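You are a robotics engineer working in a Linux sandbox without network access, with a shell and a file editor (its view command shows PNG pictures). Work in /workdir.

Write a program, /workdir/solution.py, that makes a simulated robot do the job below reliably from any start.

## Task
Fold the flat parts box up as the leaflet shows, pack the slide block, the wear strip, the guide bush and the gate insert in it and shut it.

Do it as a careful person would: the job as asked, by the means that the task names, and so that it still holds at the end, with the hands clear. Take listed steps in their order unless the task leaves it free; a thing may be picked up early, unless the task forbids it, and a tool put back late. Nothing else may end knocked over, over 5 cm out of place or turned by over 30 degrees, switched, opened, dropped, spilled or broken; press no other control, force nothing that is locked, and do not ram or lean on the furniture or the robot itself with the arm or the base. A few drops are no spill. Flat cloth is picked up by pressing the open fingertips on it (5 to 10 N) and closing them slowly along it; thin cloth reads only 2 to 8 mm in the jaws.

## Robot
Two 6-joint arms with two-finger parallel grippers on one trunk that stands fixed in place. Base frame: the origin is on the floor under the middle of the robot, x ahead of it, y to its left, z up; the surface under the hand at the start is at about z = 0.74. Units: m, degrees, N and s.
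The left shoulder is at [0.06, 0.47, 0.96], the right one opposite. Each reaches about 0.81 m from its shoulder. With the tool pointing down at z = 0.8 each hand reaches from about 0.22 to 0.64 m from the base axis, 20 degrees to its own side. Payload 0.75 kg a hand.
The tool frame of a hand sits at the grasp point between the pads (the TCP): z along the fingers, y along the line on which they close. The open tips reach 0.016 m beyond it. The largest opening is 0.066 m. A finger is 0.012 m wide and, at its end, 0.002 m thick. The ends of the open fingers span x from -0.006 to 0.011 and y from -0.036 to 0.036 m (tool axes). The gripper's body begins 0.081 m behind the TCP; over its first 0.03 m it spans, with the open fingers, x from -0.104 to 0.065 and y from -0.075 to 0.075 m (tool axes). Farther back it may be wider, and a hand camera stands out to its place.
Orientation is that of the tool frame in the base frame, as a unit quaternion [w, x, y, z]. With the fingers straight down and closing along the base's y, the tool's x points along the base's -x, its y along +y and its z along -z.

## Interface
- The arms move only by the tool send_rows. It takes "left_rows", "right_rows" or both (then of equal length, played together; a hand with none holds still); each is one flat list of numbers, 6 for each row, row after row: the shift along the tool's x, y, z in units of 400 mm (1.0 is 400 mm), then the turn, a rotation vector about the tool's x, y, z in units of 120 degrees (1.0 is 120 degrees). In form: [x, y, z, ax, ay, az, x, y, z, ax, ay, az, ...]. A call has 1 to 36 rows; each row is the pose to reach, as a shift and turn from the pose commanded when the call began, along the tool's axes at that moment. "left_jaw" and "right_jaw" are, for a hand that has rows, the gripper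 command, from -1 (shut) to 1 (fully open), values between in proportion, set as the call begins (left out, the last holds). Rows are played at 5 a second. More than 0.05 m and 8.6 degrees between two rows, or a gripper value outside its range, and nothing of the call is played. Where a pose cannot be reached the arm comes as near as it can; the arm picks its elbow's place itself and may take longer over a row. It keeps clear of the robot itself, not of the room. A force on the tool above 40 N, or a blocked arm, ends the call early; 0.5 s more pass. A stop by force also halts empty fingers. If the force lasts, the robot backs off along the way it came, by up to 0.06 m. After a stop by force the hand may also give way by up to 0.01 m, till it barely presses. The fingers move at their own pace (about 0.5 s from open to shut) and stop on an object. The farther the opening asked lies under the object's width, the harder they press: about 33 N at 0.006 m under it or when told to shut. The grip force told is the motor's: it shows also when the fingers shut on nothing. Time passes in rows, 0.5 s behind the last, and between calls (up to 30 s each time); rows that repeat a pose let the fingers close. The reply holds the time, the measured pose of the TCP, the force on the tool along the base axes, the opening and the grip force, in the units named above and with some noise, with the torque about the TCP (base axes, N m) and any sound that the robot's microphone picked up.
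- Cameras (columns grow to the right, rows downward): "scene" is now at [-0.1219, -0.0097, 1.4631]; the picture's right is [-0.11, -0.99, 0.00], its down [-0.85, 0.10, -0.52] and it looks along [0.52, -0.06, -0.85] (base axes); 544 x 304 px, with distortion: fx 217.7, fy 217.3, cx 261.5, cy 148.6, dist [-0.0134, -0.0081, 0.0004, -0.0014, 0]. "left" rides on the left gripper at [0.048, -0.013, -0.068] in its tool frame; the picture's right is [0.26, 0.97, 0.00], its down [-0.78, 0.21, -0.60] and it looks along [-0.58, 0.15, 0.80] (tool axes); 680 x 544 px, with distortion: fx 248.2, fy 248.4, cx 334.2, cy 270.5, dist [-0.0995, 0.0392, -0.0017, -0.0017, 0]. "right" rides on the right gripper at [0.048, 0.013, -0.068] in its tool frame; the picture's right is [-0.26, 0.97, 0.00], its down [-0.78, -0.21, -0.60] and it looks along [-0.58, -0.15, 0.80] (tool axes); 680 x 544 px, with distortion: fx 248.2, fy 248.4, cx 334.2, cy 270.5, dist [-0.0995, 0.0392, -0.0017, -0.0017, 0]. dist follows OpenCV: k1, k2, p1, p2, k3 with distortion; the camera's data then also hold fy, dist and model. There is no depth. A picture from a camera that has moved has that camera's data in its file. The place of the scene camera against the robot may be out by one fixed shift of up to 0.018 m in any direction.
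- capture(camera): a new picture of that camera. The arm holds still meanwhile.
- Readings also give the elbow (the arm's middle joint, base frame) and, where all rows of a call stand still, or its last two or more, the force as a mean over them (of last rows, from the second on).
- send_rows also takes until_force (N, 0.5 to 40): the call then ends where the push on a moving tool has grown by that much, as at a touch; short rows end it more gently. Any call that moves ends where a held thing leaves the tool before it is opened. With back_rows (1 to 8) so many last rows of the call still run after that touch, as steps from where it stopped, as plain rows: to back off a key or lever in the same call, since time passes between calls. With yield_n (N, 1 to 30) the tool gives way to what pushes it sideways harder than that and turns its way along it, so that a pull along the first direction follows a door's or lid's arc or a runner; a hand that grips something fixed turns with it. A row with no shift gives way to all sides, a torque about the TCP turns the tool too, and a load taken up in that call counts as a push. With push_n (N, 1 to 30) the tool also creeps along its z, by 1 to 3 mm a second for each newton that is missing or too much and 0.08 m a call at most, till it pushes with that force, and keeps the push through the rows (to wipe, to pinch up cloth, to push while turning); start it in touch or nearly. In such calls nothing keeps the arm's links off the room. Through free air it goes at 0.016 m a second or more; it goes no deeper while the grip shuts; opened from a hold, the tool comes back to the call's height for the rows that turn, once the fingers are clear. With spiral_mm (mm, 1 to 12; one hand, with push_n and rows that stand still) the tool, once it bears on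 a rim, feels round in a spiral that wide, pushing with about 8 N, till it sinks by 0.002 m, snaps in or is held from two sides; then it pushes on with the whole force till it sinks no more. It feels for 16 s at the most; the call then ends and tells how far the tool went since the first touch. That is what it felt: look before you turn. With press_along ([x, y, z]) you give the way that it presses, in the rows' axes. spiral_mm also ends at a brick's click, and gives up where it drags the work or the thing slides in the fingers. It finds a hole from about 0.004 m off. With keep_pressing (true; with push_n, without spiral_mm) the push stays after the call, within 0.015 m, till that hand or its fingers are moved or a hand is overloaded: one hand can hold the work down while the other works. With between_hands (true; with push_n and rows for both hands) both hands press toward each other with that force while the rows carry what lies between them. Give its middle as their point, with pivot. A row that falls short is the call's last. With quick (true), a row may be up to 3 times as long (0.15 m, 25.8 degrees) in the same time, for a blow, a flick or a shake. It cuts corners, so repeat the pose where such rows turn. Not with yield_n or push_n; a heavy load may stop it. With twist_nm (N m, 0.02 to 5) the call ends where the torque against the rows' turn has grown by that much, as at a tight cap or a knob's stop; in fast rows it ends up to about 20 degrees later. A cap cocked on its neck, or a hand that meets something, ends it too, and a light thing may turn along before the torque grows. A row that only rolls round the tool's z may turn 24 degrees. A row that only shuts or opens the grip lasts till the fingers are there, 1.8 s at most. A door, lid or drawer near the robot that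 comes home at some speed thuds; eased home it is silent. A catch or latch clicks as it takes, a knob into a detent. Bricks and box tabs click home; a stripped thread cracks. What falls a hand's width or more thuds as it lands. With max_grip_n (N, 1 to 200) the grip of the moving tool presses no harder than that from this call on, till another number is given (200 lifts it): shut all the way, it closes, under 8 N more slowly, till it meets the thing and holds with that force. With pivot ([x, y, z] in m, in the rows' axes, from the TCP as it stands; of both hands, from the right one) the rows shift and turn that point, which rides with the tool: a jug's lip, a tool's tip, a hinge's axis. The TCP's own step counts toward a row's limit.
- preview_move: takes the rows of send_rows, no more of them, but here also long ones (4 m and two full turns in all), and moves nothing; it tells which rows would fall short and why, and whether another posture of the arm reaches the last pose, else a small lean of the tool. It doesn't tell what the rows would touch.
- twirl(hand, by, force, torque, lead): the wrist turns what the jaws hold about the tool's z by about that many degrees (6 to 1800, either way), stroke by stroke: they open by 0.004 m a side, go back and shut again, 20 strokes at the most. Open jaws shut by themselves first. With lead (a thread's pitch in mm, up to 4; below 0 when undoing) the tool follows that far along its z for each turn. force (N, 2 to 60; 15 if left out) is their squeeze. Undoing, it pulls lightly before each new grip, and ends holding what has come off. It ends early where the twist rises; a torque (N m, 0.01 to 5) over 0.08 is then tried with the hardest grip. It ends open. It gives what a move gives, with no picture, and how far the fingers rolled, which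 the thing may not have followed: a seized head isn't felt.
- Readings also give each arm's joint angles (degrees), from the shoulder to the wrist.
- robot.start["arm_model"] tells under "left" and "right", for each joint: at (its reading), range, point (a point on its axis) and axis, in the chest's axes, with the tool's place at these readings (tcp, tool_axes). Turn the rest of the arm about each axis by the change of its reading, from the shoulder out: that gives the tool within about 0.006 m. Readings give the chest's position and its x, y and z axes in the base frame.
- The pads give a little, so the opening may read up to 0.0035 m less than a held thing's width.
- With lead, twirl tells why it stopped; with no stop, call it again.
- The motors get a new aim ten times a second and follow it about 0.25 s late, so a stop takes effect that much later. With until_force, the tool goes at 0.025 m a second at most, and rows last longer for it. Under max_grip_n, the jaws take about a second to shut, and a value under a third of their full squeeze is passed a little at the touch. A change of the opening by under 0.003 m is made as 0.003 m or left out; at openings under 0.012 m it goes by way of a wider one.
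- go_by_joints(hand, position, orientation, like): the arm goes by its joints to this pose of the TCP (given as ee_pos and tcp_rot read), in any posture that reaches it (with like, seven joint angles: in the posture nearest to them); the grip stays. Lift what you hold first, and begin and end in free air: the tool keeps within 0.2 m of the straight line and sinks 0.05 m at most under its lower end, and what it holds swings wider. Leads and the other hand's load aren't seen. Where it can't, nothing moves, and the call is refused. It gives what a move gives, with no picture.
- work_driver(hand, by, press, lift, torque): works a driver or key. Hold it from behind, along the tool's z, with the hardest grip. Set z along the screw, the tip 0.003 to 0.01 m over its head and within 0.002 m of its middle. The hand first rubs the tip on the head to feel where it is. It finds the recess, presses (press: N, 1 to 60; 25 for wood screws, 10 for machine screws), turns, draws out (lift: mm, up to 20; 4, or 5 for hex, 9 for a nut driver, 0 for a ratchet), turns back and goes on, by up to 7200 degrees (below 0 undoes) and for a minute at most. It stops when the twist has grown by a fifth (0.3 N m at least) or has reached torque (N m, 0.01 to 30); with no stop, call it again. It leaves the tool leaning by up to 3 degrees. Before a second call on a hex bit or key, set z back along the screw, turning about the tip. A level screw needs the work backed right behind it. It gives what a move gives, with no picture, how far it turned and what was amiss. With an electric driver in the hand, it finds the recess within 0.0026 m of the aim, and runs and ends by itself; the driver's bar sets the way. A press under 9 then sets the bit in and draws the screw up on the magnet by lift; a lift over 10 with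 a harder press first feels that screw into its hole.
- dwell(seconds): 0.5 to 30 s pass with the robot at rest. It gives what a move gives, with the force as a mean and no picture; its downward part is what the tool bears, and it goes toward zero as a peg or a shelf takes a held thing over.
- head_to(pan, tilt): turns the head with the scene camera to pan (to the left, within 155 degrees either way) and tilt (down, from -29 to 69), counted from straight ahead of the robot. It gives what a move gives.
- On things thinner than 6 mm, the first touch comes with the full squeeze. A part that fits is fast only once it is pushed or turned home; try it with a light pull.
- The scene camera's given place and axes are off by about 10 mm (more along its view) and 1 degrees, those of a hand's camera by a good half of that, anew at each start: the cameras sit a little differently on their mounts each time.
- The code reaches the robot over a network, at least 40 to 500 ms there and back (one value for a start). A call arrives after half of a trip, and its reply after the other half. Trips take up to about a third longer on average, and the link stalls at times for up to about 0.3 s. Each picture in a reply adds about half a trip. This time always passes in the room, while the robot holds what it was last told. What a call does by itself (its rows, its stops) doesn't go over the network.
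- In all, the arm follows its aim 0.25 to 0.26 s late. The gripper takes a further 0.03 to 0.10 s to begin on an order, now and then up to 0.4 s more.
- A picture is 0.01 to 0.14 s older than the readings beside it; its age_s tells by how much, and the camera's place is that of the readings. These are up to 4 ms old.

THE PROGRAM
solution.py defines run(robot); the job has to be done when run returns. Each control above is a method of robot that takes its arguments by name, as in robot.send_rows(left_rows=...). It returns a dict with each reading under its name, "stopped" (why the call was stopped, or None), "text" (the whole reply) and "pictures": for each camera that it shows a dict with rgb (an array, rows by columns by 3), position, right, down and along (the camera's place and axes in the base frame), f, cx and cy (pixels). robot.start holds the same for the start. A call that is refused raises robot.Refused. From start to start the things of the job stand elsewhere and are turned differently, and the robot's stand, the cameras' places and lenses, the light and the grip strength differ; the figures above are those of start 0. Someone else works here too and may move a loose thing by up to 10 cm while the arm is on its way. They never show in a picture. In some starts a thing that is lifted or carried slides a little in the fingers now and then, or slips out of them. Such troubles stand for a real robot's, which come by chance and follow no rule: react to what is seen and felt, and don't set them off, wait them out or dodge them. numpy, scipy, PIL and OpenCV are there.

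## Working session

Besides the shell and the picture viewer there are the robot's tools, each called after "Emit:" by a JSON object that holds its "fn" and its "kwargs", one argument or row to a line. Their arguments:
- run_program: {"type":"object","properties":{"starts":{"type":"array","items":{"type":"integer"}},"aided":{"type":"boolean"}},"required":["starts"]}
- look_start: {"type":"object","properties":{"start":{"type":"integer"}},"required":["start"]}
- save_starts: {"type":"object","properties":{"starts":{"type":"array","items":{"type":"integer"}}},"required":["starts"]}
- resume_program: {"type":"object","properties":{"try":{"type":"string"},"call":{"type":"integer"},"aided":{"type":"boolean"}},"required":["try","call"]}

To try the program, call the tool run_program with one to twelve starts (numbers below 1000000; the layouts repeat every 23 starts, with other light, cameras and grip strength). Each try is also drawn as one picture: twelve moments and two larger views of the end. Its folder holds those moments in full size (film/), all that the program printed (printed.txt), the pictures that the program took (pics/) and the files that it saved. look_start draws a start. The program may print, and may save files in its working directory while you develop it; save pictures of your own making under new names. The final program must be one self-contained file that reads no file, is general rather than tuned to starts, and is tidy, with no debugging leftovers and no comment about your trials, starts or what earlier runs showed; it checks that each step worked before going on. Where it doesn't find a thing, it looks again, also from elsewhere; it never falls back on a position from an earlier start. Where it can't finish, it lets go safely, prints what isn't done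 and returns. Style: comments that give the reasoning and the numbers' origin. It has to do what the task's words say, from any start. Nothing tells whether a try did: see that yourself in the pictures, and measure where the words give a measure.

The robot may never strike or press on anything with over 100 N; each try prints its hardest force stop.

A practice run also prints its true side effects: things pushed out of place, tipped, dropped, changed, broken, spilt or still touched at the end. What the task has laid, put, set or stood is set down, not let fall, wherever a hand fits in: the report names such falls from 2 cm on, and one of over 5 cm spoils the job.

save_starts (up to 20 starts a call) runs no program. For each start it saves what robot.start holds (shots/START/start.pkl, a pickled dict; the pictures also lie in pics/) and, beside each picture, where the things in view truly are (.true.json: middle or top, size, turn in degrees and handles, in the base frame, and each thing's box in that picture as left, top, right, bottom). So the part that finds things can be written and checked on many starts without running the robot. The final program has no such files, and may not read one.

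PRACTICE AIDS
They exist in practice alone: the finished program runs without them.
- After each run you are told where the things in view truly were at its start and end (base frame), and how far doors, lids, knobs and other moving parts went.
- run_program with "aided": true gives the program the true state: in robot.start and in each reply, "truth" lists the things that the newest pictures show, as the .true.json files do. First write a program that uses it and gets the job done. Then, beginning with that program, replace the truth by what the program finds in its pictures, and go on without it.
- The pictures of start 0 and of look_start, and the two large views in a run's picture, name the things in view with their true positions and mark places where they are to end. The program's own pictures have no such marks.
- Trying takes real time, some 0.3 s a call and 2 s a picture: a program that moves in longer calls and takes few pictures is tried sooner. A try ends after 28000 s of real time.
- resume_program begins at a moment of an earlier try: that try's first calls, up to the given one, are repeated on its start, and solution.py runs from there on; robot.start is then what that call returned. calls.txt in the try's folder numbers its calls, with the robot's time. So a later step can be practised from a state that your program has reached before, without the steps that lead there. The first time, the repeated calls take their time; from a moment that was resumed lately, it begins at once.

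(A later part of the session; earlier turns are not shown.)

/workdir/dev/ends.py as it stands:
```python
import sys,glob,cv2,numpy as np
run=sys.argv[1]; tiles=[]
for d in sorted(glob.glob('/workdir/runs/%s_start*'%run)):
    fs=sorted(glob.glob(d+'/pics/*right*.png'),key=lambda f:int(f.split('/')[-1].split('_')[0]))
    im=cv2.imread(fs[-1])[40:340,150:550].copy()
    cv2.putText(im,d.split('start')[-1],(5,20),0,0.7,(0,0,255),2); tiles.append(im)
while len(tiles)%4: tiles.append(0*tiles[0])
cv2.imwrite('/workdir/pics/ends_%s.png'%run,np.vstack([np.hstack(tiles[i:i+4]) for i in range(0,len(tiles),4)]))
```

Emit:
{"fn": "run_program", "kwargs": {
  "starts": [212,213,214,215,216,217,218,219,220,221,222,223]
}}

```text
start 212: the program ran to its end; ended at 1665 s after 1082 calls; force stops 0; side effects: none; picture: runs/086_start212/film.png
truly, at the start (base frame, m): flat parts box middle [0.422, -0.258, 0.741], turned -113.0 degrees; slide block middle [0.325, 0.043, 0.761], turned 69.0 degrees; flat parts box inside top [0.424, -0.258, 0.743], turned -113.0 degrees; wear strip middle [0.439, 0.098, 0.76], turned 69.0 degrees; guide bush middle [0.357, 0.129, 0.761], turned 69.0 degrees; gate insert middle [0.406, 0.012, 0.76], turned 69.0 degrees; flat parts box right side middle [0.378, -0.365, 0.741], turned to 0.0 degrees (shut 90.0, open 0.0); flat parts box front wall middle [0.334, -0.221, 0.741], turned to -0.0 degrees (shut 90.0, open 0.0); flat parts box back wall middle [0.511, -0.295, 0.741], turned to -0.0 degrees (shut 90.0, open 0.0); flat parts box right front ear middle [0.288, -0.327, 0.741], turned to -0.0 degrees (shut 90.0, open 0.0); flat parts box right back ear middle [0.466, -0.402, 0.741], turned to 0.0 degrees (shut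 90.0, open 0.0); flat parts box wall top middle [0.308, -0.21, 0.741], turned to -0.0 degrees (shut 90.0, open 0.0); flat parts box inner wall middle [0.283, -0.199, 0.741], turned to 0.0 degrees (shut 90.0, open 0.0); flat parts box left side middle [0.467, -0.151, 0.741], turned to 0.0 degrees (shut 90.0, open 0.0); flat parts box left front ear middle [0.377, -0.113, 0.741], turned to -0.0 degrees (shut 90.0, open 0.0); flat parts box left back ear middle [0.555, -0.188, 0.741], turned to 0.0 degrees (shut 90.0, open 0.0)
truly, at the end (base frame, m): flat parts box middle [0.334, -0.158, 0.741], turned -160.0 degrees; slide block middle [0.378, -0.171, 0.752], turned -71.0 degrees; flat parts box inside top [0.335, -0.159, 0.743], turned -160.0 degrees; wear strip middle [0.309, -0.196, 0.751], turned -69.0 degrees; guide bush middle [0.358, -0.121, 0.752], turned 150.0 degrees; gate insert middle [0.293, -0.144, 0.751], turned -71.0 degrees; flat parts box right back ear middle [0.297, -0.244, 0.766], turned to 89.7 degrees (shut 90.0, open 0.0); flat parts box back wall middle [0.359, -0.226, 0.766], turned to 87.6 degrees (shut 90.0, open 0.0); flat parts box right lid wing middle [0.255, -0.192, 0.77], turned to 93.2 degrees (shut 90.0, open 0.0); flat parts box lid middle [0.337, -0.165, 0.788], turned to 94.5 degrees (shut 90.0, open 0.0); flat parts box right side middle [0.248, -0.189, 0.766], turned to 89.6 degrees (shut 90.0, open 0.0); flat parts box left back ear middle [0.418, -0.2, 0.766], turned to 89.4 degrees (shut 90.0, open 0.0); grey kit board middle [0.389, 0.067, 0.746], turned 69.0 degrees; flat parts box wall top middle [0.311, -0.093, 0.791], turned to 78.4 degrees (shut 90.0, open 0.0); flat parts box left side middle [0.42, -0.127, 0.766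], turned to 89.6 degrees (shut 90.0, open 0.0); flat parts box lid flap middle [0.314, -0.101, 0.766], turned to 85.2 degrees (shut 90.0, open 0.0)
truly, parts that move: flat parts box right side turns from 90 (shut) to 0 (open) degrees: 0 at the start, 0 to 145.3 on the way, 89.6 at the end; flat parts box front wall turns from 90 (shut) to 0 (open) degrees: -0 at the start, -0.5 to 90.7 on the way, 89.5 at the end; flat parts box back wall turns from 90 (shut) to 0 (open) degrees: -0 at the start, -1.3 to 90.5 on the way, 87.6 at the end; flat parts box right front ear turns from 90 (shut) to 0 (open) degrees: -0 at the start, -18.4 to 157.6 on the way, 89.6 at the end; flat parts box right back ear turns from 90 (shut) to 0 (open) degrees: 0 at the start, -18.6 to 158.2 on the way, 89.7 at the end; flat parts box wall top turns from 90 (shut) to 0 (open) degrees: -0 at the start, -0.1 to 80.9 on the way, 78.4 at the end; flat parts box inner wall turns from 90 (shut) to 0 (open) degrees: 0 at the start, -0.2 to 137.4 on the way, 100.6 at the end; flat parts box left side turns from 90 (shut) to 0 (open) degrees: 0 at the start, 0 to 147.7 on the way, 89.6 at the end
The box is folded, packed and shut.

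start 213: the program ran to its end; ended at 1413 s after 882 calls; force stops 0; side effects: none; picture: runs/086_start213/film.png
truly, at the start (base frame, m): flat parts box middle [0.327, -0.175, 0.741], turned -97.0 degrees; slide block middle [0.417, 0.053, 0.761], turned -180.0 degrees; flat parts box inside top [0.328, -0.176, 0.743], turned -97.0 degrees; wear strip middle [0.325, 0.14, 0.76], turned -180.0 degrees; guide bush middle [0.325, 0.053, 0.761], turned -180.0 degrees; gate insert middle [0.417, 0.14, 0.76], turned -180.0 degrees; grey kit board middle [0.372, 0.105, 0.746], turned -180.0 degrees; flat parts box left side middle [0.34, -0.06, 0.741], turned to 0.0 degrees (shut 90.0, open 0.0); flat parts box front wall middle [0.231, -0.164, 0.741], turned to -0.0 degrees (shut 90.0, open 0.0); flat parts box back wall middle [0.422, -0.187, 0.741], turned to -0.0 degrees (shut 90.0, open 0.0); flat parts box left front ear middle [0.244, -0.049, 0.741], turned to -0.0 degrees (shut 90.0, open 0.0); flat parts box left back ear middle [0.435, -0.072, 0.741], turned to 0.0 degrees (shut 90.0, open 0.0); flat parts box wall top middle [0.203, -0.161, 0.741], turned to -0.0 degrees (shut 90.0, open 0.0); flat parts box inner wall middle [0.176, -0.157, 0.741], turned to -0.0 degrees (shut 90.0, open 0.0); flat parts box right side middle [0.313, -0.291, 0.741], turned to 0.0 degrees (shut 90.0, open 0.0); flat parts box right front ear middle [0.216, -0.279, 0.741], turned to -0.0 degrees (shut 90.0, open 0.0)
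truly, at the end (base frame, m): flat parts box middle [0.334, -0.123, 0.741], turned -155.0 degrees; slide block middle [0.376, -0.131, 0.752], turned 114.0 degrees; flat parts box inside top [0.335, -0.124, 0.743], turned -155.0 degrees; wear strip middle [0.314, -0.166, 0.751], turned 115.0 degrees; guide bush middle [0.356, -0.083, 0.752], turned -155.0 degrees; gate insert middle [0.291, -0.112, 0.751], turned -154.0 degrees; flat parts box right back ear middle [0.304, -0.212, 0.766], turned to 89.6 degrees (shut 90.0, open 0.0); flat parts box back wall middle [0.365, -0.189, 0.766], turned to 87.4 degrees (shut 90.0, open 0.0); flat parts box right lid wing middle [0.257, -0.163, 0.772], turned to 88.8 degrees (shut 90.0, open 0.0); grey kit board middle [0.372, 0.105, 0.746], turned -180.0 degrees; flat parts box right side middle [0.251, -0.161, 0.766], turned to 89.2 degrees (shut 90.0, open 0.0); flat parts box lid middle [0.337, -0.129, 0.79], turned to 92.6 degrees (shut 90.0, open 0.0); flat parts box left back ear middle [0.421, -0.158, 0.766], turned to 89.6 degrees (shut 90.0, open 0.0); blue t-shirt middle [0.544, -0.671, 0.786], its own corners (two of the hem, then the upper outer ends) [[0.586, -0.573, 0.742], [0.568, -0.605, 0.741], [0.504, -0.574, 0.771], [0.518, -0.575, 0.744]], the middle of its top edge [0.522, -0.729, 0.819], 12% lying open; flat parts box right front ear middle [0.249, -0.086, 0.766], turned to 89.6 degrees (shut 90.0, open 0.0); flat parts box wall top middle [0.306, -0.06, 0.791], turned to 79.2 degrees (shut 90.0, open 0.0)
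truly, parts that move: flat parts box left side turns from 90 (shut) to 0 (open) degrees: 0 at the start, 0 to 146.8 on the way, 89.2 at the end; flat parts box front wall turns from 90 (shut) to 0 (open) degrees: -0 at the start, -1.2 to 90.7 on the way, 89.5 at the end; flat parts box back wall turns from 90 (shut) to 0 (open) degrees: -0 at the start, -1.5 to 90.5 on the way, 87.4 at the end; flat parts box left front ear turns from 90 (shut) to 0 (open) degrees: -0 at the start, -21.4 to 160 on the way, 89.6 at the end; flat parts box left back ear turns from 90 (shut) to 0 (open) degrees: 0 at the start, -21.6 to 158.6 on the way, 89.6 at the end; flat parts box wall top turns from 90 (shut) to 0 (open) degrees: -0 at the start, -0 to 81.2 on the way, 79.2 at the end; flat parts box inner wall turns from 90 (shut) to 0 (open) degrees: -0 at the start, -0.4 to 141.3 on the way, 99.9 at the end; flat parts box right side turns from 90 (shut) to 0 (open) degrees: 0 at the start, 0 to 147.3 on the way, 89.2 at the end
The box is folded, packed and shut.

start 214: the program ran to its end; ended at 1347 s after 870 calls; force stops 0; side effects: none; picture: runs/086_start214/film.png
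truly, at the start (base frame, m): flat parts box middle [0.357, -0.249, 0.741], turned 162.0 degrees; slide block middle [0.431, 0.041, 0.761], turned 107.0 degrees; flat parts box inside top [0.357, -0.25, 0.743], turned 162.0 degrees; wear strip middle [0.486, 0.154, 0.76], turned 107.0 degrees; guide bush middle [0.403, 0.128, 0.761], turned 107.0 degrees; gate insert middle [0.514, 0.066, 0.76], turned 107.0 degrees; flat parts box front wall middle [0.388, -0.158, 0.741], turned to -0.0 degrees (shut 90.0, open 0.0); flat parts box wall top middle [0.397, -0.131, 0.741], turned to -0.0 degrees (shut 90.0, open 0.0); flat parts box inner wall middle [0.405, -0.105, 0.741], turned to -0.0 degrees (shut 90.0, open 0.0); flat parts box right front ear middle [0.278, -0.12, 0.741], turned to -0.0 degrees (shut 90.0, open 0.0); flat parts box left front ear middle [0.498, -0.193, 0.741], turned to -0.0 degrees (shut 90.0, open 0.0); grey kit board middle [0.467, 0.099, 0.746], turned 107.0 degrees; flat parts box right side middle [0.247, -0.212, 0.741], turned to 0.0 degrees (shut 90.0, open 0.0); flat parts box left side middle [0.467, -0.286, 0.741], turned to 0.0 degrees (shut 90.0, open 0.0); flat parts box back wall middle [0.327, -0.34, 0.741], turned to -0.0 degrees (shut 90.0, open 0.0); flat parts box right back ear middle [0.217, -0.303, 0.741], turned to 0.0 degrees (shut 90.0, open 0.0)
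truly, at the end (base frame, m): flat parts box middle [0.333, -0.126, 0.741], turned -154.0 degrees; slide block middle [0.376, -0.134, 0.752], turned -65.0 degrees; flat parts box inside top [0.334, -0.127, 0.743], turned -154.0 degrees; wear strip middle [0.316, -0.165, 0.751], turned 116.0 degrees; guide bush middle [0.353, -0.084, 0.752], turned 163.0 degrees; gate insert middle [0.289, -0.113, 0.751], turned 114.0 degrees; flat parts box right back ear middle [0.305, -0.215, 0.766], turned to 89.6 degrees (shut 90.0, open 0.0); flat parts box back wall middle [0.364, -0.191, 0.766], turned to 87.4 degrees (shut 90.0, open 0.0); flat parts box right lid wing middle [0.257, -0.167, 0.772], turned to 90.6 degrees (shut 90.0, open 0.0); flat parts box right side middle [0.25, -0.165, 0.766], turned to 89.2 degrees (shut 90.0, open 0.0); flat parts box lid middle [0.336, -0.132, 0.79], turned to 92.7 degrees (shut 90.0, open 0.0); flat parts box left back ear middle [0.421, -0.16, 0.766], turned to 89.7 degrees (shut 90.0, open 0.0); grey kit board middle [0.467, 0.099, 0.746], turned 107.0 degrees; flat parts box right front ear middle [0.247, -0.091, 0.766], turned to 89.6 degrees (shut 90.0, open 0.0); flat parts box wall top middle [0.303, -0.064, 0.791], turned to 79.3 degrees (shut 90.0, open 0.0); flat parts box left lid wing middle [0.413, -0.092, 0.772], turned to 89.9 degrees (shut 90.0, open 0.0)
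truly, parts that move: flat parts box front wall turns from 90 (shut) to 0 (open) degrees: -0 at the start, -1.3 to 90.7 on the way, 89.5 at the end; flat parts box wall top turns from 90 (shut) to 0 (open) degrees: -0 at the start, -0.1 to 80.5 on the way, 79.3 at the end; flat parts box inner wall turns from 90 (shut) to 0 (open) degrees: -0 at the start, -0.3 to 136.1 on the way, 99.7 at the end; flat parts box right front ear turns from 90 (shut) to 0 (open) degrees: -0 at the start, -20.8 to 156.6 on the way, 89.6 at the end; flat parts box left front ear turns from 90 (shut) to 0 (open) degrees: -0 at the start, -21.1 to 157.9 on the way, 89.6 at the end; flat parts box right side turns from 90 (shut) to 0 (open) degrees: 0 at the start, 0 to 147 on the way, 89.2 at the end; flat parts box left side turns from 90 (shut) to 0 (open) degrees: 0 at the start, 0 to 146.8 on the way, 89.2 at the end; flat parts box back wall turns from 90 (shut) to 0 (open) degrees: -0 at the start, -1.3 to 90.5 on the way, 87.4 at the end
The box is folded, packed and shut.

start 215: the program ran to its end; ended at 1671 s after 1056 calls; force stops 1, the hardest at 40 N; side effects: none; picture: runs/086_start215/film.png
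truly, at the start (base frame, m): flat parts box middle [0.445, -0.307, 0.741], turned -167.0 degrees; slide block middle [0.335, 0.089, 0.761], turned 17.0 degrees; flat parts box inside top [0.446, -0.308, 0.743], turned -167.0 degrees; wear strip middle [0.448, 0.032, 0.76], turned 17.0 degrees; guide bush middle [0.423, 0.115, 0.761], turned 17.0 degrees; gate insert middle [0.36, 0.006, 0.76], turned 17.0 degrees; flat parts box right front ear middle [0.31, -0.238, 0.741], turned to -0.0 degrees (shut 90.0, open 0.0); flat parts box right side middle [0.332, -0.333, 0.741], turned to 0.0 degrees (shut 90.0, open 0.0); flat parts box front wall middle [0.423, -0.213, 0.741], turned to -0.0 degrees (shut 90.0, open 0.0); flat parts box wall top middle [0.417, -0.186, 0.741], turned to -0.0 degrees (shut 90.0, open 0.0); flat parts box inner wall middle [0.411, -0.159, 0.741], turned to -0.0 degrees (shut 90.0, open 0.0); grey kit board middle [0.393, 0.052, 0.746], turned 17.0 degrees; flat parts box right back ear middle [0.354, -0.426, 0.741], turned to 0.0 degrees (shut 90.0, open 0.0); flat parts box back wall middle [0.467, -0.401, 0.741], turned to -0.0 degrees (shut 90.0, open 0.0); flat parts box left front ear middle [0.536, -0.186, 0.741], turned to -0.0 degrees (shut 90.0, open 0.0); flat parts box left side middle [0.558, -0.28, 0.741], turned to 0.0 degrees (shut 90.0, open 0.0)
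truly, at the end (base frame, m): flat parts box middle [0.336, -0.157, 0.741], turned -164.0 degrees; slide block middle [0.379, -0.171, 0.752], turned -73.0 degrees; flat parts box inside top [0.337, -0.159, 0.743], turned -164.0 degrees; wear strip middle [0.31, -0.194, 0.751], turned -74.0 degrees; guide bush middle [0.363, -0.124, 0.752], turned 92.0 degrees; gate insert middle [0.296, -0.142, 0.751], turned 16.0 degrees; flat parts box right back ear middle [0.293, -0.241, 0.766], turned to 89.6 degrees (shut 90.0, open 0.0); flat parts box back wall middle [0.356, -0.227, 0.766], turned to 87.5 degrees (shut 90.0, open 0.0); flat parts box lid middle [0.338, -0.164, 0.79], turned to 93.3 degrees (shut 90.0, open 0.0); flat parts box right lid wing middle [0.253, -0.186, 0.771], turned to 89.0 degrees (shut 90.0, open 0.0); flat parts box right side middle [0.248, -0.183, 0.766], turned to 89.3 degrees (shut 90.0, open 0.0); flat parts box wall top middle [0.317, -0.091, 0.791], turned to 82.3 degrees (shut 90.0, open 0.0); flat parts box left side middle [0.424, -0.132, 0.766], turned to 89.8 degrees (shut 90.0, open 0.0); flat parts box right front ear middle [0.257, -0.109, 0.766], turned to 89.6 degrees (shut 90.0, open 0.0); flat parts box lid flap middle [0.319, -0.099, 0.769], turned to 86.0 degrees (shut 90.0, open 0.0); flat parts box inner wall middle [0.318, -0.095, 0.767], turned to 97.1 degrees (shut 90.0, open 0.0)
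truly, parts that move: flat parts box right front ear turns from 90 (shut) to 0 (open) degrees: -0 at the start, -21.5 to 157 on the way, 89.6 at the end; flat parts box right side turns from 90 (shut) to 0 (open) degrees: 0 at the start, 0 to 146.5 on the way, 89.3 at the end; flat parts box front wall turns from 90 (shut) to 0 (open) degrees: -0 at the start, -0.5 to 90.7 on the way, 89.5 at the end; flat parts box wall top turns from 90 (shut) to 0 (open) degrees: -0 at the start, -0.1 to 83.9 on the way, 82.3 at the end; flat parts box inner wall turns from 90 (shut) to 0 (open) degrees: -0 at the start, -0 to 139.5 on the way, 97.1 at the end; flat parts box right back ear turns from 90 (shut) to 0 (open) degrees: 0 at the start, -21.7 to 159.2 on the way, 89.6 at the end; flat parts box back wall turns from 90 (shut) to 0 (open) degrees: -0 at the start, -1.1 to 90.5 on the way, 87.5 at the end; flat parts box left front ear turns from 90 (shut) to 0 (open) degrees: -0 at the start, -20.3 to 155 on the way, 89.6 at the end
mishap: stopped in row 10 (right hand): the force on the tool passed its limit at 40 N (the readings are from after the stop); the commanded pose is now the measured one
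The box is folded, packed and shut.

start 216: the program ran to its end; ended at 1469 s after 911 calls; force stops 0; side effects: none; picture: runs/086_start216/film.png
truly, at the start (base frame, m): flat parts box middle [0.322, -0.237, 0.741], turned -104.0 degrees; slide block middle [0.408, 0.134, 0.761], turned 5.0 degrees; flat parts box inside top [0.324, -0.237, 0.743], turned -104.0 degrees; wear strip middle [0.507, 0.056, 0.76], turned 5.0 degrees; guide bush middle [0.499, 0.143, 0.761], turned 5.0 degrees; gate insert middle [0.416, 0.047, 0.76], turned 5.0 degrees; flat parts box back wall middle [0.415, -0.261, 0.741], turned to -0.0 degrees (shut 90.0, open 0.0); flat parts box left side middle [0.351, -0.124, 0.741], turned to 0.0 degrees (shut 90.0, open 0.0); flat parts box left back ear middle [0.444, -0.148, 0.741], turned to 0.0 degrees (shut 90.0, open 0.0); flat parts box front wall middle [0.229, -0.213, 0.741], turned to -0.0 degrees (shut 90.0, open 0.0); flat parts box right side middle [0.293, -0.349, 0.741], turned to 0.0 degrees (shut 90.0, open 0.0); flat parts box wall top middle [0.202, -0.206, 0.741], turned to -0.0 degrees (shut 90.0, open 0.0); flat parts box right back ear middle [0.386, -0.373, 0.741], turned to 0.0 degrees (shut 90.0, open 0.0); flat parts box left front ear middle [0.257, -0.1, 0.741], turned to -0.0 degrees (shut 90.0, open 0.0); flat parts box lid middle [0.504, -0.283, 0.741], turned to -0.0 degrees (shut 90.0, open 0.0); flat parts box inner wall middle [0.175, -0.199, 0.741], turned to -0.0 degrees (shut 90.0, open 0.0)
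truly, at the end (base frame, m): flat parts box middle [0.295, -0.102, 0.741], turned -154.0 degrees; slide block middle [0.339, -0.111, 0.752], turned -65.0 degrees; flat parts box inside top [0.296, -0.104, 0.743], turned -154.0 degrees; wear strip middle [0.276, -0.141, 0.751], turned -65.0 degrees; guide bush middle [0.314, -0.06, 0.752], turned 92.0 degrees; gate insert middle [0.253, -0.095, 0.751], turned 25.0 degrees; flat parts box right back ear middle [0.267, -0.192, 0.766], turned to 89.6 degrees (shut 90.0, open 0.0); flat parts box back wall middle [0.327, -0.167, 0.766], turned to 87.5 degrees (shut 90.0, open 0.0); flat parts box right lid wing middle [0.218, -0.145, 0.771], turned to 87.8 degrees (shut 90.0, open 0.0); flat parts box lid middle [0.298, -0.108, 0.79], turned to 93.0 degrees (shut 90.0, open 0.0); flat parts box left back ear middle [0.383, -0.135, 0.766], turned to 89.6 degrees (shut 90.0, open 0.0); flat parts box right side middle [0.212, -0.143, 0.766], turned to 89.3 degrees (shut 90.0, open 0.0); grey kit board middle [0.457, 0.088, 0.746], turned 6.0 degrees
truly, parts that move: flat parts box back wall turns from 90 (shut) to 0 (open) degrees: -0 at the start, -1.4 to 90.5 on the way, 87.5 at the end; flat parts box left side turns from 90 (shut) to 0 (open) degrees: 0 at the start, 0 to 144.9 on the way, 89.3 at the end; flat parts box left back ear turns from 90 (shut) to 0 (open) degrees: 0 at the start, -17.2 to 156.8 on the way, 89.6 at the end; flat parts box front wall turns from 90 (shut) to 0 (open) degrees: -0 at the start, -1.1 to 90.6 on the way, 89.5 at the end; flat parts box right side turns from 90 (shut) to 0 (open) degrees: 0 at the start, 0 to 147.3 on the way, 89.3 at the end; flat parts box wall top turns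 from 90 (shut) to 0 (open) degrees: -0 at the start, -0 to 82.2 on the way, 80 at the end; flat parts box right back ear turns from 90 (shut) to 0 (open) degrees: 0 at the start, -22.3 to 157.8 on the way, 89.6 at the end; flat parts box left front ear turns from 90 (shut) to 0 (open) degrees: -0 at the start, -17 to 160.6 on the way, 89.6 at the end
The box is folded, packed and shut.

start 217: the program ran to its end; ended at 1475 s after 937 calls; force stops 0; side effects: none; picture: runs/086_start217/film.png
truly, at the start (base frame, m): flat parts box middle [0.304, -0.189, 0.741], turned -120.0 degrees; slide block middle [0.443, 0.187, 0.761], turned -21.0 degrees; flat parts box inside top [0.305, -0.19, 0.743], turned -120.0 degrees; wear strip middle [0.498, 0.074, 0.76], turned -21.0 degrees; guide bush middle [0.529, 0.155, 0.761], turned -21.0 degrees; gate insert middle [0.412, 0.106, 0.76], turned -21.0 degrees; grey kit board middle [0.467, 0.123, 0.746], turned -21.0 degrees; flat parts box front wall middle [0.22, -0.14, 0.741], turned to -0.0 degrees (shut 90.0, open 0.0); flat parts box left side middle [0.362, -0.088, 0.741], turned to 0.0 degrees (shut 90.0, open 0.0); flat parts box back wall middle [0.387, -0.237, 0.741], turned to -0.0 degrees (shut 90.0, open 0.0); flat parts box left front ear middle [0.277, -0.04, 0.741], turned to -0.0 degrees (shut 90.0, open 0.0); flat parts box wall top middle [0.196, -0.127, 0.741], turned to -0.0 degrees (shut 90.0, open 0.0); flat parts box right side middle [0.245, -0.289, 0.741], turned to 0.0 degrees (shut 90.0, open 0.0); flat parts box left back ear middle [0.445, -0.136, 0.741], turned to 0.0 degrees (shut 90.0, open 0.0); flat parts box inner wall middle [0.173, -0.113, 0.741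], turned to -0.0 degrees (shut 90.0, open 0.0); flat parts box right front ear middle [0.161, -0.24, 0.741], turned to -0.0 degrees (shut 90.0, open 0.0)
truly, at the end (base frame, m): flat parts box middle [0.329, -0.106, 0.741], turned -154.0 degrees; slide block middle [0.372, -0.115, 0.752], turned 115.0 degrees; flat parts box inside top [0.329, -0.108, 0.743], turned -154.0 degrees; wear strip middle [0.307, -0.146, 0.751], turned -64.0 degrees; guide bush middle [0.349, -0.065, 0.752], turned 35.0 degrees; gate insert middle [0.285, -0.095, 0.751], turned 24.0 degrees; flat parts box right back ear middle [0.3, -0.196, 0.766], turned to 89.6 degrees (shut 90.0, open 0.0); flat parts box back wall middle [0.36, -0.172, 0.766], turned to 87.4 degrees (shut 90.0, open 0.0); flat parts box right lid wing middle [0.252, -0.148, 0.771], turned to 90.3 degrees (shut 90.0, open 0.0); flat parts box right side middle [0.246, -0.146, 0.766], turned to 89.3 degrees (shut 90.0, open 0.0); flat parts box lid middle [0.332, -0.113, 0.79], turned to 93.0 degrees (shut 90.0, open 0.0); grey kit board middle [0.467, 0.123, 0.746], turned -21.0 degrees; flat parts box left back ear middle [0.416, -0.14, 0.766], turned to 89.4 degrees (shut 90.0, open 0.0)
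truly, parts that move: flat parts box front wall turns from 90 (shut) to 0 (open) degrees: -0 at the start, -1.2 to 90.7 on the way, 89.5 at the end; flat parts box left side turns from 90 (shut) to 0 (open) degrees: 0 at the start, 0 to 148.1 on the way, 89.4 at the end; flat parts box back wall turns from 90 (shut) to 0 (open) degrees: -0 at the start, -1.4 to 90.5 on the way, 87.4 at the end; flat parts box left front ear turns from 90 (shut) to 0 (open) degrees: -0 at the start, -23.4 to 159.7 on the way, 89.6 at the end; flat parts box wall top turns from 90 (shut) to 0 (open) degrees: -0 at the start, -0 to 83.2 on the way, 81.2 at the end; flat parts box right side turns from 90 (shut) to 0 (open) degrees: 0 at the start, 0 to 146.2 on the way, 89.3 at the end; flat parts box left back ear turns from 90 (shut) to 0 (open) degrees: 0 at the start, -23.6 to 158.8 on the way, 89.4 at the end; flat parts box inner wall turns from 90 (shut) to 0 (open) degrees: -0 at the start, -0.2 to 134.8 on the way, 97.9 at the end
The box is folded, packed and shut.

start 218: the program ran to its end; ended at 1575 s after 842 calls; force stops 1, the hardest at 40 N; side effects: none; picture: runs/086_start218/film.png
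truly, at the start (base frame, m): flat parts box middle [0.381, -0.136, 0.741], turned -107.0 degrees; slide block middle [0.448, 0.199, 0.761], turned 10.0 degrees; flat parts box inside top [0.383, -0.137, 0.743], turned -107.0 degrees; wear strip middle [0.553, 0.129, 0.76], turned 10.0 degrees; guide bush middle [0.538, 0.215, 0.761], turned 10.0 degrees; gate insert middle [0.462, 0.113, 0.76], turned 10.0 degrees; flat parts box front wall middle [0.289, -0.109, 0.741], turned to -0.0 degrees (shut 90.0, open 0.0); flat parts box wall top middle [0.263, -0.101, 0.741], turned to -0.0 degrees (shut 90.0, open 0.0); flat parts box inner wall middle [0.236, -0.093, 0.741], turned to -0.0 degrees (shut 90.0, open 0.0); flat parts box right front ear middle [0.255, -0.22, 0.741], turned to -0.0 degrees (shut 90.0, open 0.0); flat parts box right side middle [0.348, -0.248, 0.741], turned to 0.0 degrees (shut 90.0, open 0.0); flat parts box left front ear middle [0.321, 0.003, 0.741], turned to -0.0 degrees (shut 90.0, open 0.0); flat parts box left side middle [0.415, -0.025, 0.741], turned to 0.0 degrees (shut 90.0, open 0.0); flat parts box back wall middle [0.474, -0.164, 0.741], turned to -0.0 degrees (shut 90.0, open 0.0); grey kit board middle [0.501, 0.155, 0.746], turned 10.0 degrees; flat parts box right back ear middle [0.44, -0.275, 0.741], turned to 0.0 degrees (shut 90.0, open 0.0)
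truly, at the end (base frame, m): flat parts box middle [0.317, -0.105, 0.741], turned -154.0 degrees; slide block middle [0.363, -0.119, 0.752], turned 116.0 degrees; flat parts box inside top [0.318, -0.107, 0.743], turned -154.0 degrees; wear strip middle [0.297, -0.145, 0.751], turned -66.0 degrees; guide bush middle [0.338, -0.066, 0.752], turned 36.0 degrees; gate insert middle [0.276, -0.097, 0.751], turned 27.0 degrees; flat parts box right back ear middle [0.288, -0.195, 0.766], turned to 89.6 degrees (shut 90.0, open 0.0); flat parts box back wall middle [0.348, -0.171, 0.766], turned to 87.4 degrees (shut 90.0, open 0.0); flat parts box right lid wing middle [0.24, -0.147, 0.772], turned to 89.3 degrees (shut 90.0, open 0.0); flat parts box right side middle [0.234, -0.145, 0.766], turned to 89.2 degrees (shut 90.0, open 0.0); flat parts box lid middle [0.32, -0.112, 0.791], turned to 92.5 degrees (shut 90.0, open 0.0); grey kit board middle [0.501, 0.155, 0.746], turned 10.0 degrees; flat parts box left back ear middle [0.405, -0.139, 0.766], turned to 89.5 degrees (shut 90.0, open 0.0)
truly, parts that move: flat parts box front wall turns from 90 (shut) to 0 (open) degrees: -0 at the start, -1.2 to 90.7 on the way, 89.5 at the end; flat parts box wall top turns from 90 (shut) to 0 (open) degrees: -0 at the start, -0.1 to 83.4 on the way, 80.8 at the end; flat parts box inner wall turns from 90 (shut) to 0 (open) degrees: -0 at the start, -0.4 to 139.5 on the way, 98.3 at the end; flat parts box right front ear turns from 90 (shut) to 0 (open) degrees: -0 at the start, -19.8 to 156.2 on the way, 89.6 at the end; flat parts box right side turns from 90 (shut) to 0 (open) degrees: 0 at the start, 0 to 146.6 on the way, 89.2 at the end; flat parts box left front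 ear turns from 90 (shut) to 0 (open) degrees: -0 at the start, -24.6 to 159.1 on the way, 89.6 at the end; flat parts box left side turns from 90 (shut) to 0 (open) degrees: 0 at the start, 0 to 148.1 on the way, 89.2 at the end; flat parts box back wall turns from 90 (shut) to 0 (open) degrees: -0 at the start, -1.3 to 90.5 on the way, 87.4 at the end
pressing again: stopped in row 4 (right hand): the force on the tool passed its limit at 40 N (the readings are from after the stop); the commanded pose is now the measured one
The box is folded, packed and shut.

start 219: the program ran to its end; ended at 1557 s after 1031 calls; force stops 1, the hardest at 40 N; side effects: none; picture: runs/086_start219/film.png
truly, at the start (base frame, m): flat parts box middle [0.294, -0.097, 0.741], turned 159.0 degrees; slide block middle [0.511, 0.241, 0.761], turned -121.0 degrees; flat parts box inside top [0.293, -0.099, 0.743], turned 159.0 degrees; wear strip middle [0.389, 0.207, 0.76], turned -121.0 degrees; guide bush middle [0.463, 0.162, 0.761], turned -121.0 degrees; gate insert middle [0.436, 0.286, 0.76], turned -121.0 degrees; grey kit board middle [0.443, 0.229, 0.746], turned -121.0 degrees; flat parts box left side middle [0.402, -0.139, 0.741], turned to -0.0 degrees (shut 90.0, open 0.0); flat parts box front wall middle [0.328, -0.007, 0.741], turned to -0.0 degrees (shut 90.0, open 0.0); flat parts box left front ear middle [0.437, -0.048, 0.741], turned to -0.0 degrees (shut 90.0, open 0.0); flat parts box wall top middle [0.338, 0.019, 0.741], turned to -0.0 degrees (shut 90.0, open 0.0); flat parts box inner wall middle [0.348, 0.044, 0.741], turned to -0.0 degrees (shut 90.0, open 0.0); flat parts box back wall middle [0.259, -0.187, 0.741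], turned to -0.0 degrees (shut 90.0, open 0.0); flat parts box left back ear middle [0.368, -0.228, 0.741], turned to 0.0 degrees (shut 90.0, open 0.0); flat parts box right side middle [0.185, -0.055, 0.741], turned to -0.0 degrees (shut 90.0, open 0.0); flat parts box right front ear middle [0.221, 0.035, 0.741], turned to -0.0 degrees (shut 90.0, open 0.0)
truly, at the end (base frame, m): flat parts box middle [0.339, -0.108, 0.741], turned -155.0 degrees; slide block middle [0.383, -0.116, 0.752], turned -65.0 degrees; flat parts box inside top [0.339, -0.11, 0.743], turned -155.0 degrees; wear strip middle [0.32, -0.15, 0.751], turned 115.0 degrees; guide bush middle [0.358, -0.067, 0.752], turned -35.0 degrees; gate insert middle [0.296, -0.101, 0.751], turned -64.0 degrees; grey kit board middle [0.443, 0.229, 0.746], turned -121.0 degrees; flat parts box right back ear middle [0.31, -0.198, 0.766], turned to 89.7 degrees (shut 90.0, open 0.0); flat parts box back wall middle [0.37, -0.174, 0.766], turned to 87.5 degrees (shut 90.0, open 0.0); blue t-shirt middle [0.543, -0.572, 0.785], its own corners (two of the hem, then the upper outer ends) [[0.579, -0.479, 0.742], [0.567, -0.506, 0.742], [0.494, -0.47, 0.765], [0.517, -0.475, 0.745]], the middle of its top edge [0.52, -0.635, 0.815], 13% lying open; flat parts box right lid wing middle [0.263, -0.149, 0.771], turned to 92.0 degrees (shut 90.0, open 0.0); flat parts box right side middle [0.256, -0.148, 0.766], turned to 89.3 degrees (shut 90.0, open 0.0); flat parts box lid middle [0.342, -0.115, 0.79], turned to 93.1 degrees (shut 90.0, open 0.0); flat parts box left back ear middle [0.426, -0.142, 0.766], turned to 89.6 degrees (shut 90.0, open 0.0)
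truly, parts that move: flat parts box left side turns from 90 (shut) to 0 (open) degrees: -0 at the start, -0 to 143.5 on the way, 89.3 at the end; flat parts box front wall turns from 90 (shut) to 0 (open) degrees: -0 at the start, -0.9 to 90.7 on the way, 89.5 at the end; flat parts box left front ear turns from 90 (shut) to 0 (open) degrees: -0 at the start, -13.7 to 158.4 on the way, 89.6 at the end; flat parts box wall top turns from 90 (shut) to 0 (open) degrees: -0 at the start, -0 to 83.8 on the way, 80.6 at the end; flat parts box inner wall turns from 90 (shut) to 0 (open) degrees: -0 at the start, -0.5 to 136.1 on the way, 98.5 at the end; flat parts box back wall turns from 90 (shut) to 0 (open) degrees: -0 at the start, -1.3 to 90.5 on the way, 87.5 at the end; flat parts box left back ear turns from 90 (shut) to 0 (open) degrees: 0 at the start, -13.8 to 158.9 on the way, 89.6 at the end; flat parts box right side turns from 90 (shut) to 0 (open) degrees: -0 at the start, -0 to 147.7 on the way, 89.3 at the end
mishap: stopped in row 10 (right hand): the force on the tool passed its limit at 40 N (the readings are from after the stop); the commanded pose is now the measured one
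The box is folded, packed and shut.

start 220: the program ran to its end; ended at 1503 s after 963 calls; force stops 0; side effects: none; picture: runs/086_start220/film.png
truly, at the start (base frame, m): flat parts box middle [0.348, -0.2, 0.741], turned -130.0 degrees; slide block middle [0.484, 0.074, 0.761], turned -133.0 degrees; flat parts box inside top [0.349, -0.201, 0.743], turned -130.0 degrees; wear strip middle [0.357, 0.067, 0.76], turned -133.0 degrees; guide bush middle [0.421, 0.007, 0.761], turned -133.0 degrees; gate insert middle [0.42, 0.134, 0.76], turned -133.0 degrees; grey kit board middle [0.415, 0.077, 0.746], turned -133.0 degrees; flat parts box back wall middle [0.422, -0.261, 0.741], turned to -0.0 degrees (shut 90.0, open 0.0); flat parts box lid middle [0.491, -0.32, 0.741], turned to 0.0 degrees (shut 90.0, open 0.0); flat parts box right lid wing middle [0.426, -0.403, 0.741], turned to 0.0 degrees (shut 90.0, open 0.0); flat parts box right back ear middle [0.347, -0.35, 0.741], turned to 0.0 degrees (shut 90.0, open 0.0); flat parts box left front ear middle [0.348, -0.048, 0.741], turned to -0.0 degrees (shut 90.0, open 0.0); flat parts box left lid wing middle [0.562, -0.241, 0.741], turned to 0.0 degrees (shut 90.0, open 0.0); flat parts box lid flap middle [0.558, -0.375, 0.741], turned to 0.0 degrees (shut 90.0, open 0.0); flat parts box left back ear middle [0.496, -0.172, 0.741], turned to 0.0 degrees (shut 90.0, open 0.0); flat parts box right side middle [0.273, -0.289, 0.741], turned to 0.0 degrees (shut 90.0, open 0.0)
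truly, at the end (base frame, m): flat parts box middle [0.334, -0.162, 0.741], turned -159.0 degrees; slide block middle [0.376, -0.173, 0.752], turned 110.0 degrees; flat parts box inside top [0.335, -0.164, 0.743], turned -159.0 degrees; wear strip middle [0.311, -0.199, 0.751], turned 110.0 degrees; guide bush middle [0.359, -0.121, 0.752], turned 158.0 degrees; gate insert middle [0.292, -0.152, 0.751], turned -160.0 degrees; flat parts box right back ear middle [0.299, -0.249, 0.766], turned to 89.5 degrees (shut 90.0, open 0.0); flat parts box back wall middle [0.36, -0.23, 0.766], turned to 87.4 degrees (shut 90.0, open 0.0); flat parts box right lid wing middle [0.255, -0.197, 0.772], turned to 92.8 degrees (shut 90.0, open 0.0); flat parts box lid middle [0.336, -0.169, 0.79], turned to 92.9 degrees (shut 90.0, open 0.0); flat parts box right side middle [0.249, -0.195, 0.766], turned to 90.5 degrees (shut 90.0, open 0.0); flat parts box left back ear middle [0.418, -0.204, 0.766], turned to 89.5 degrees (shut 90.0, open 0.0); flat parts box left lid wing middle [0.417, -0.135, 0.772], turned to 90.3 degrees (shut 90.0, open 0.0); flat parts box wall top middle [0.309, -0.098, 0.791], turned to 79.9 degrees (shut 90.0, open 0.0); grey kit board middle [0.415, 0.077, 0.746], turned -133.0 degrees; flat parts box right front ear middle [0.252, -0.121, 0.766], turned to 89.6 degrees (shut 90.0, open 0.0)
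truly, parts that move: flat parts box back wall turns from 90 (shut) to 0 (open) degrees: -0 at the start, -1.3 to 90.5 on the way, 87.4 at the end; flat parts box lid turns from 90 (shut) to 0 (open) degrees: 0 at the start, -0.6 to 92.9 on the way, 92.9 at the end; flat parts box right lid wing turns from 90 (shut) to 0 (open) degrees: 0 at the start, 0 to 170.9 on the way, 92.8 at the end; flat parts box right back ear turns from 90 (shut) to 0 (open) degrees: 0 at the start, -23.9 to 157.1 on the way, 89.5 at the end; flat parts box left front ear turns from 90 (shut) to 0 (open) degrees: -0 at the start, -22.9 to 156.3 on the way, 89.6 at the end; flat parts box left lid wing turns from 90 (shut) to 0 (open) degrees: 0 at the start, 0 to 168 on the way, 90.3 at the end; flat parts box lid flap turns from 90 (shut) to 0 (open) degrees: 0 at the start, 0 to 112.4 on the way, 86.8 at the end; flat parts box left back ear turns from 90 (shut) to 0 (open) degrees: 0 at the start, -23.1 to 158.4 on the way, 89.5 at the end
mishap: the lid has come down on a wall
The box is folded, packed and shut.

start 221: the program ran to its end; ended at 1245 s after 854 calls; force stops 0; side effects: none; picture: runs/086_start221/film.png
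truly, at the start (base frame, m): flat parts box middle [0.396, -0.147, 0.741], turned -107.0 degrees; slide block middle [0.434, 0.126, 0.761], turned 90.0 degrees; flat parts box inside top [0.398, -0.148, 0.743], turned -107.0 degrees; wear strip middle [0.521, 0.218, 0.76], turned 90.0 degrees; guide bush middle [0.434, 0.218, 0.761], turned 90.0 degrees; gate insert middle [0.521, 0.126, 0.76], turned 90.0 degrees; flat parts box wall top middle [0.278, -0.112, 0.741], turned to -0.0 degrees (shut 90.0, open 0.0); flat parts box inner wall middle [0.251, -0.104, 0.741], turned to 0.0 degrees (shut 90.0, open 0.0); flat parts box front wall middle [0.304, -0.12, 0.741], turned to -0.0 degrees (shut 90.0, open 0.0); flat parts box left front ear middle [0.336, -0.008, 0.741], turned to -0.0 degrees (shut 90.0, open 0.0); flat parts box left side middle [0.43, -0.036, 0.741], turned to 0.0 degrees (shut 90.0, open 0.0); flat parts box right front ear middle [0.27, -0.231, 0.741], turned to -0.0 degrees (shut 90.0, open 0.0); flat parts box right side middle [0.363, -0.259, 0.741], turned to 0.0 degrees (shut 90.0, open 0.0); grey kit board middle [0.486, 0.171, 0.746], turned 90.0 degrees; flat parts box back wall middle [0.489, -0.175, 0.741], turned to -0.0 degrees (shut 90.0, open 0.0); flat parts box left back ear middle [0.521, -0.064, 0.741], turned to 0.0 degrees (shut 90.0, open 0.0)
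truly, at the end (base frame, m): flat parts box middle [0.33, -0.108, 0.741], turned -154.0 degrees; slide block middle [0.374, -0.116, 0.752], turned 115.0 degrees; flat parts box inside top [0.331, -0.109, 0.743], turned -154.0 degrees; wear strip middle [0.31, -0.146, 0.751], turned 115.0 degrees; guide bush middle [0.35, -0.068, 0.752], turned 176.0 degrees; gate insert middle [0.285, -0.099, 0.751], turned 118.0 degrees; flat parts box right back ear middle [0.302, -0.197, 0.766], turned to 89.6 degrees (shut 90.0, open 0.0); flat parts box back wall middle [0.362, -0.173, 0.766], turned to 87.4 degrees (shut 90.0, open 0.0); grey kit board middle [0.486, 0.171, 0.746], turned 90.0 degrees; flat parts box right lid wing middle [0.253, -0.15, 0.772], turned to 87.7 degrees (shut 90.0, open 0.0); flat parts box right side middle [0.248, -0.148, 0.766], turned to 89.2 degrees (shut 90.0, open 0.0); flat parts box lid middle [0.334, -0.114, 0.791], turned to 92.5 degrees (shut 90.0, open 0.0); flat parts box left back ear middle [0.418, -0.141, 0.766], turned to 89.7 degrees (shut 90.0, open 0.0); blue t-shirt middle [0.593, -0.621, 0.786], its own corners (two of the hem, then the upper outer ends) [[0.636, -0.523, 0.742], [0.617, -0.555, 0.741], [0.553, -0.524, 0.771], [0.567, -0.525, 0.744]], the middle of its top edge [0.572, -0.68, 0.819], 12% lying open
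truly, parts that move: flat parts box wall top turns from 90 (shut) to 0 (open) degrees: -0 at the start, -0.1 to 83.5 on the way, 78.8 at the end; flat parts box inner wall turns from 90 (shut) to 0 (open) degrees: 0 at the start, -0.5 to 138.5 on the way, 100.2 at the end; flat parts box front wall turns from 90 (shut) to 0 (open) degrees: -0 at the start, -1.6 to 90.7 on the way, 89.5 at the end; flat parts box left front ear turns from 90 (shut) to 0 (open) degrees: -0 at the start, -23.3 to 159 on the way, 89.6 at the end; flat parts box left side turns from 90 (shut) to 0 (open) degrees: 0 at the start, 0 to 147.9 on the way, 89.2 at the end; flat parts box right front ear turns from 90 (shut) to 0 (open) degrees: -0 at the start, -23.4 to 156.3 on the way, 89.6 at the end; flat parts box right side turns from 90 (shut) to 0 (open) degrees: 0 at the start, 0 to 147.9 on the way, 89.2 at the end; flat parts box back wall turns from 90 (shut) to 0 (open) degrees: -0 at the start, -1.3 to 90.5 on the way, 87.4 at the end
The box is folded, packed and shut.

start 222: the program ran to its end; ended at 1599 s after 1056 calls; force stops 1, the hardest at 40 N; side effects: none; picture: runs/086_start222/film.png
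truly, at the start (base frame, m): flat parts box middle [0.423, -0.075, 0.741], turned -166.0 degrees; slide block middle [0.492, 0.29, 0.761], turned -84.0 degrees; flat parts box inside top [0.423, -0.076, 0.743], turned -166.0 degrees; wear strip middle [0.415, 0.19, 0.76], turned -84.0 degrees; guide bush middle [0.502, 0.199, 0.761], turned -84.0 degrees; gate insert middle [0.405, 0.281, 0.76], turned -84.0 degrees; flat parts box right side middle [0.31, -0.102, 0.741], turned to 0.0 degrees (shut 90.0, open 0.0); flat parts box right front ear middle [0.287, -0.008, 0.741], turned to -0.0 degrees (shut 90.0, open 0.0); flat parts box front wall middle [0.4, 0.019, 0.741], turned to -0.0 degrees (shut 90.0, open 0.0); flat parts box wall top middle [0.393, 0.046, 0.741], turned to -0.0 degrees (shut 90.0, open 0.0); flat parts box inner wall middle [0.387, 0.072, 0.741], turned to -0.0 degrees (shut 90.0, open 0.0); flat parts box right back ear middle [0.333, -0.195, 0.741], turned to 0.0 degrees (shut 90.0, open 0.0); flat parts box back wall middle [0.445, -0.168, 0.741], turned to -0.0 degrees (shut 90.0, open 0.0); flat parts box left side middle [0.536, -0.047, 0.741], turned to 0.0 degrees (shut 90.0, open 0.0); flat parts box left front ear middle [0.512, 0.047, 0.741], turned to -0.0 degrees (shut 90.0, open 0.0); grey kit board middle [0.445, 0.24, 0.746], turned -84.0 degrees
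truly, at the end (base frame, m): flat parts box middle [0.339, -0.114, 0.741], turned -155.0 degrees; slide block middle [0.383, -0.125, 0.752], turned -65.0 degrees; flat parts box inside top [0.34, -0.116, 0.743], turned -155.0 degrees; wear strip middle [0.319, -0.156, 0.751], turned -64.0 degrees; guide bush middle [0.36, -0.075, 0.752], turned 1.0 degrees; gate insert middle [0.296, -0.107, 0.751], turned 24.0 degrees; grey kit board middle [0.445, 0.24, 0.746], turned -84.0 degrees; flat parts box right back ear middle [0.31, -0.204, 0.766], turned to 89.7 degrees (shut 90.0, open 0.0); flat parts box back wall middle [0.37, -0.18, 0.766], turned to 87.5 degrees (shut 90.0, open 0.0); blue t-shirt middle [0.543, -0.573, 0.784], its own corners (two of the hem, then the upper outer ends) [[0.586, -0.473, 0.742], [0.567, -0.505, 0.741], [0.495, -0.468, 0.767], [0.518, -0.475, 0.744]], the middle of its top edge [0.519, -0.637, 0.811], 13% lying open; flat parts box right lid wing middle [0.262, -0.155, 0.771], turned to 89.3 degrees (shut 90.0, open 0.0); flat parts box right side middle [0.256, -0.154, 0.766], turned to 89.3 degrees (shut 90.0, open 0.0); flat parts box lid middle [0.342, -0.121, 0.79], turned to 93.2 degrees (shut 90.0, open 0.0); flat parts box left back ear middle [0.426, -0.149, 0.766], turned to 89.7 degrees (shut 90.0, open 0.0); flat parts box right front ear middle [0.253, -0.079, 0.766], turned to 89.6 degrees (shut 90.0, open 0.0)
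truly, parts that move: flat parts box right side turns from 90 (shut) to 0 (open) degrees: 0 at the start, -0.1 to 148.2 on the way, 89.3 at the end; flat parts box right front ear turns from 90 (shut) to 0 (open) degrees: -0 at the start, -24.4 to 155.7 on the way, 89.6 at the end; flat parts box front wall turns from 90 (shut) to 0 (open) degrees: -0 at the start, -0.2 to 90.6 on the way, 89.6 at the end; flat parts box wall top turns from 90 (shut) to 0 (open) degrees: -0 at the start, -0.1 to 81.7 on the way, 79 at the end; flat parts box inner wall turns from 90 (shut) to 0 (open) degrees: -0 at the start, -0.7 to 139.1 on the way, 101.3 at the end; flat parts box right back ear turns from 90 (shut) to 0 (open) degrees: 0 at the start, -24.6 to 155.1 on the way, 89.7 at the end; flat parts box back wall turns from 90 (shut) to 0 (open) degrees: -0 at the start, -1.4 to 90.5 on the way, 87.5 at the end; flat parts box left side turns from 90 (shut) to 0 (open) degrees: 0 at the start, 0 to 146 on the way, 89.3 at the end
mishap: stopped in row 1 (right hand): the force on the tool passed its limit at 40 N (the readings are from after the stop); the commanded pose is now the measured one
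The box is folded, packed and shut.

start 223: the program ran to its end; ended at 1801 s after 1107 calls; force stops 1, the hardest at 40 N; side effects: none; picture: runs/086_start223/film.png
truly, at the start (base frame, m): flat parts box middle [0.489, -0.228, 0.741], turned 142.0 degrees; slide block middle [0.517, 0.027, 0.761], turned 160.0 degrees; flat parts box inside top [0.488, -0.23, 0.743], turned 142.0 degrees; wear strip middle [0.46, 0.14, 0.76], turned 160.0 degrees; guide bush middle [0.431, 0.058, 0.761], turned 160.0 degrees; gate insert middle [0.547, 0.109, 0.76], turned 160.0 degrees; flat parts box right side middle [0.397, -0.157, 0.741], turned to 0.0 degrees (shut 90.0, open 0.0); flat parts box right back ear middle [0.338, -0.233, 0.741], turned to 0.0 degrees (shut 90.0, open 0.0); flat parts box back wall middle [0.43, -0.305, 0.741], turned to -0.0 degrees (shut 90.0, open 0.0); flat parts box right front ear middle [0.457, -0.08, 0.741], turned to -0.0 degrees (shut 90.0, open 0.0); flat parts box right lid wing middle [0.289, -0.314, 0.741], turned to 0.0 degrees (shut 90.0, open 0.0); flat parts box front wall middle [0.548, -0.152, 0.741], turned to -0.0 degrees (shut 90.0, open 0.0); flat parts box lid middle [0.374, -0.376, 0.741], turned to 0.0 degrees (shut 90.0, open 0.0); flat parts box wall top middle [0.565, -0.13, 0.741], turned to -0.0 degrees (shut 90.0, open 0.0); flat parts box inner wall middle [0.582, -0.109, 0.741], turned to -0.0 degrees (shut 90.0, open 0.0); flat parts box left side middle [0.581, -0.3, 0.741], turned to 0.0 degrees (shut 90.0, open 0.0)
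truly, at the end (base frame, m): flat parts box middle [0.334, -0.124, 0.741], turned -154.0 degrees; slide block middle [0.377, -0.132, 0.752], turned 27.0 degrees; flat parts box inside top [0.335, -0.125, 0.743], turned -154.0 degrees; wear strip middle [0.316, -0.164, 0.751], turned 117.0 degrees; guide bush middle [0.354, -0.083, 0.752], turned -143.0 degrees; gate insert middle [0.289, -0.115, 0.751], turned 115.0 degrees; flat parts box right back ear middle [0.307, -0.214, 0.766], turned to 89.4 degrees (shut 90.0, open 0.0); flat parts box back wall middle [0.367, -0.189, 0.766], turned to 87.5 degrees (shut 90.0, open 0.0); flat parts box right lid wing middle [0.258, -0.167, 0.771], turned to 87.8 degrees (shut 90.0, open 0.0); flat parts box right side middle [0.252, -0.164, 0.766], turned to 89.6 degrees (shut 90.0, open 0.0); flat parts box lid middle [0.337, -0.13, 0.789], turned to 93.5 degrees (shut 90.0, open 0.0); flat parts box left back ear middle [0.422, -0.157, 0.766], turned to 89.5 degrees (shut 90.0, open 0.0); grey kit board middle [0.492, 0.092, 0.746], turned 160.0 degrees; flat parts box right front ear middle [0.248, -0.09, 0.766], turned to 89.6 degrees (shut 90.0, open 0.0); flat parts box wall top middle [0.304, -0.062, 0.791], turned to 79.8 degrees (shut 90.0, open 0.0); flat parts box left lid wing middle [0.415, -0.089, 0.771], turned to 88.2 degrees (shut 90.0, open 0.0)
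truly, parts that move: flat parts box right side turns from 90 (shut) to 0 (open) degrees: 0 at the start, 0 to 148.6 on the way, 89.6 at the end; flat parts box right back ear turns from 90 (shut) to 0 (open) degrees: 0 at the start, -26.5 to 157.6 on the way, 89.4 at the end; flat parts box back wall turns from 90 (shut) to 0 (open) degrees: -0 at the start, -1.3 to 90.5 on the way, 87.5 at the end; flat parts box right front ear turns from 90 (shut) to 0 (open) degrees: -0 at the start, -26.3 to 155.5 on the way, 89.6 at the end; flat parts box right lid wing turns from 90 (shut) to 0 (open) degrees: 0 at the start, -0.1 to 162.6 on the way, 87.8 at the end; flat parts box front wall turns from 90 (shut) to 0 (open) degrees: -0 at the start, -1.1 to 90.6 on the way, 89.5 at the end; flat parts box lid turns from 90 (shut) to 0 (open) degrees: 0 at the start, -0.4 to 93.5 on the way, 93.5 at the end; flat parts box wall top turns from 90 (shut) to 0 (open) degrees: -0 at the start, -0 to 81.9 on the way, 79.8 at the end
mishap: stopped in row 10 (right hand): the force on the tool passed its limit at 40 N (the readings are from after the stop); the commanded pose is now the measured one
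mishap: the lid has come down on a wall
mishap: the lid has come down on a wall
The box is folded, packed and shut.
```

```bash
cd /workdir; cmp solution.py runs/086_start212/solution.py && echo "same as tried"; python3 dev/ends.py 086; ls -la pics/ends_086.png
```

```text
same as tried
-rw-r--r-- 1 agent agent 2121146 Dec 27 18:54 pics/ends_086.png
```

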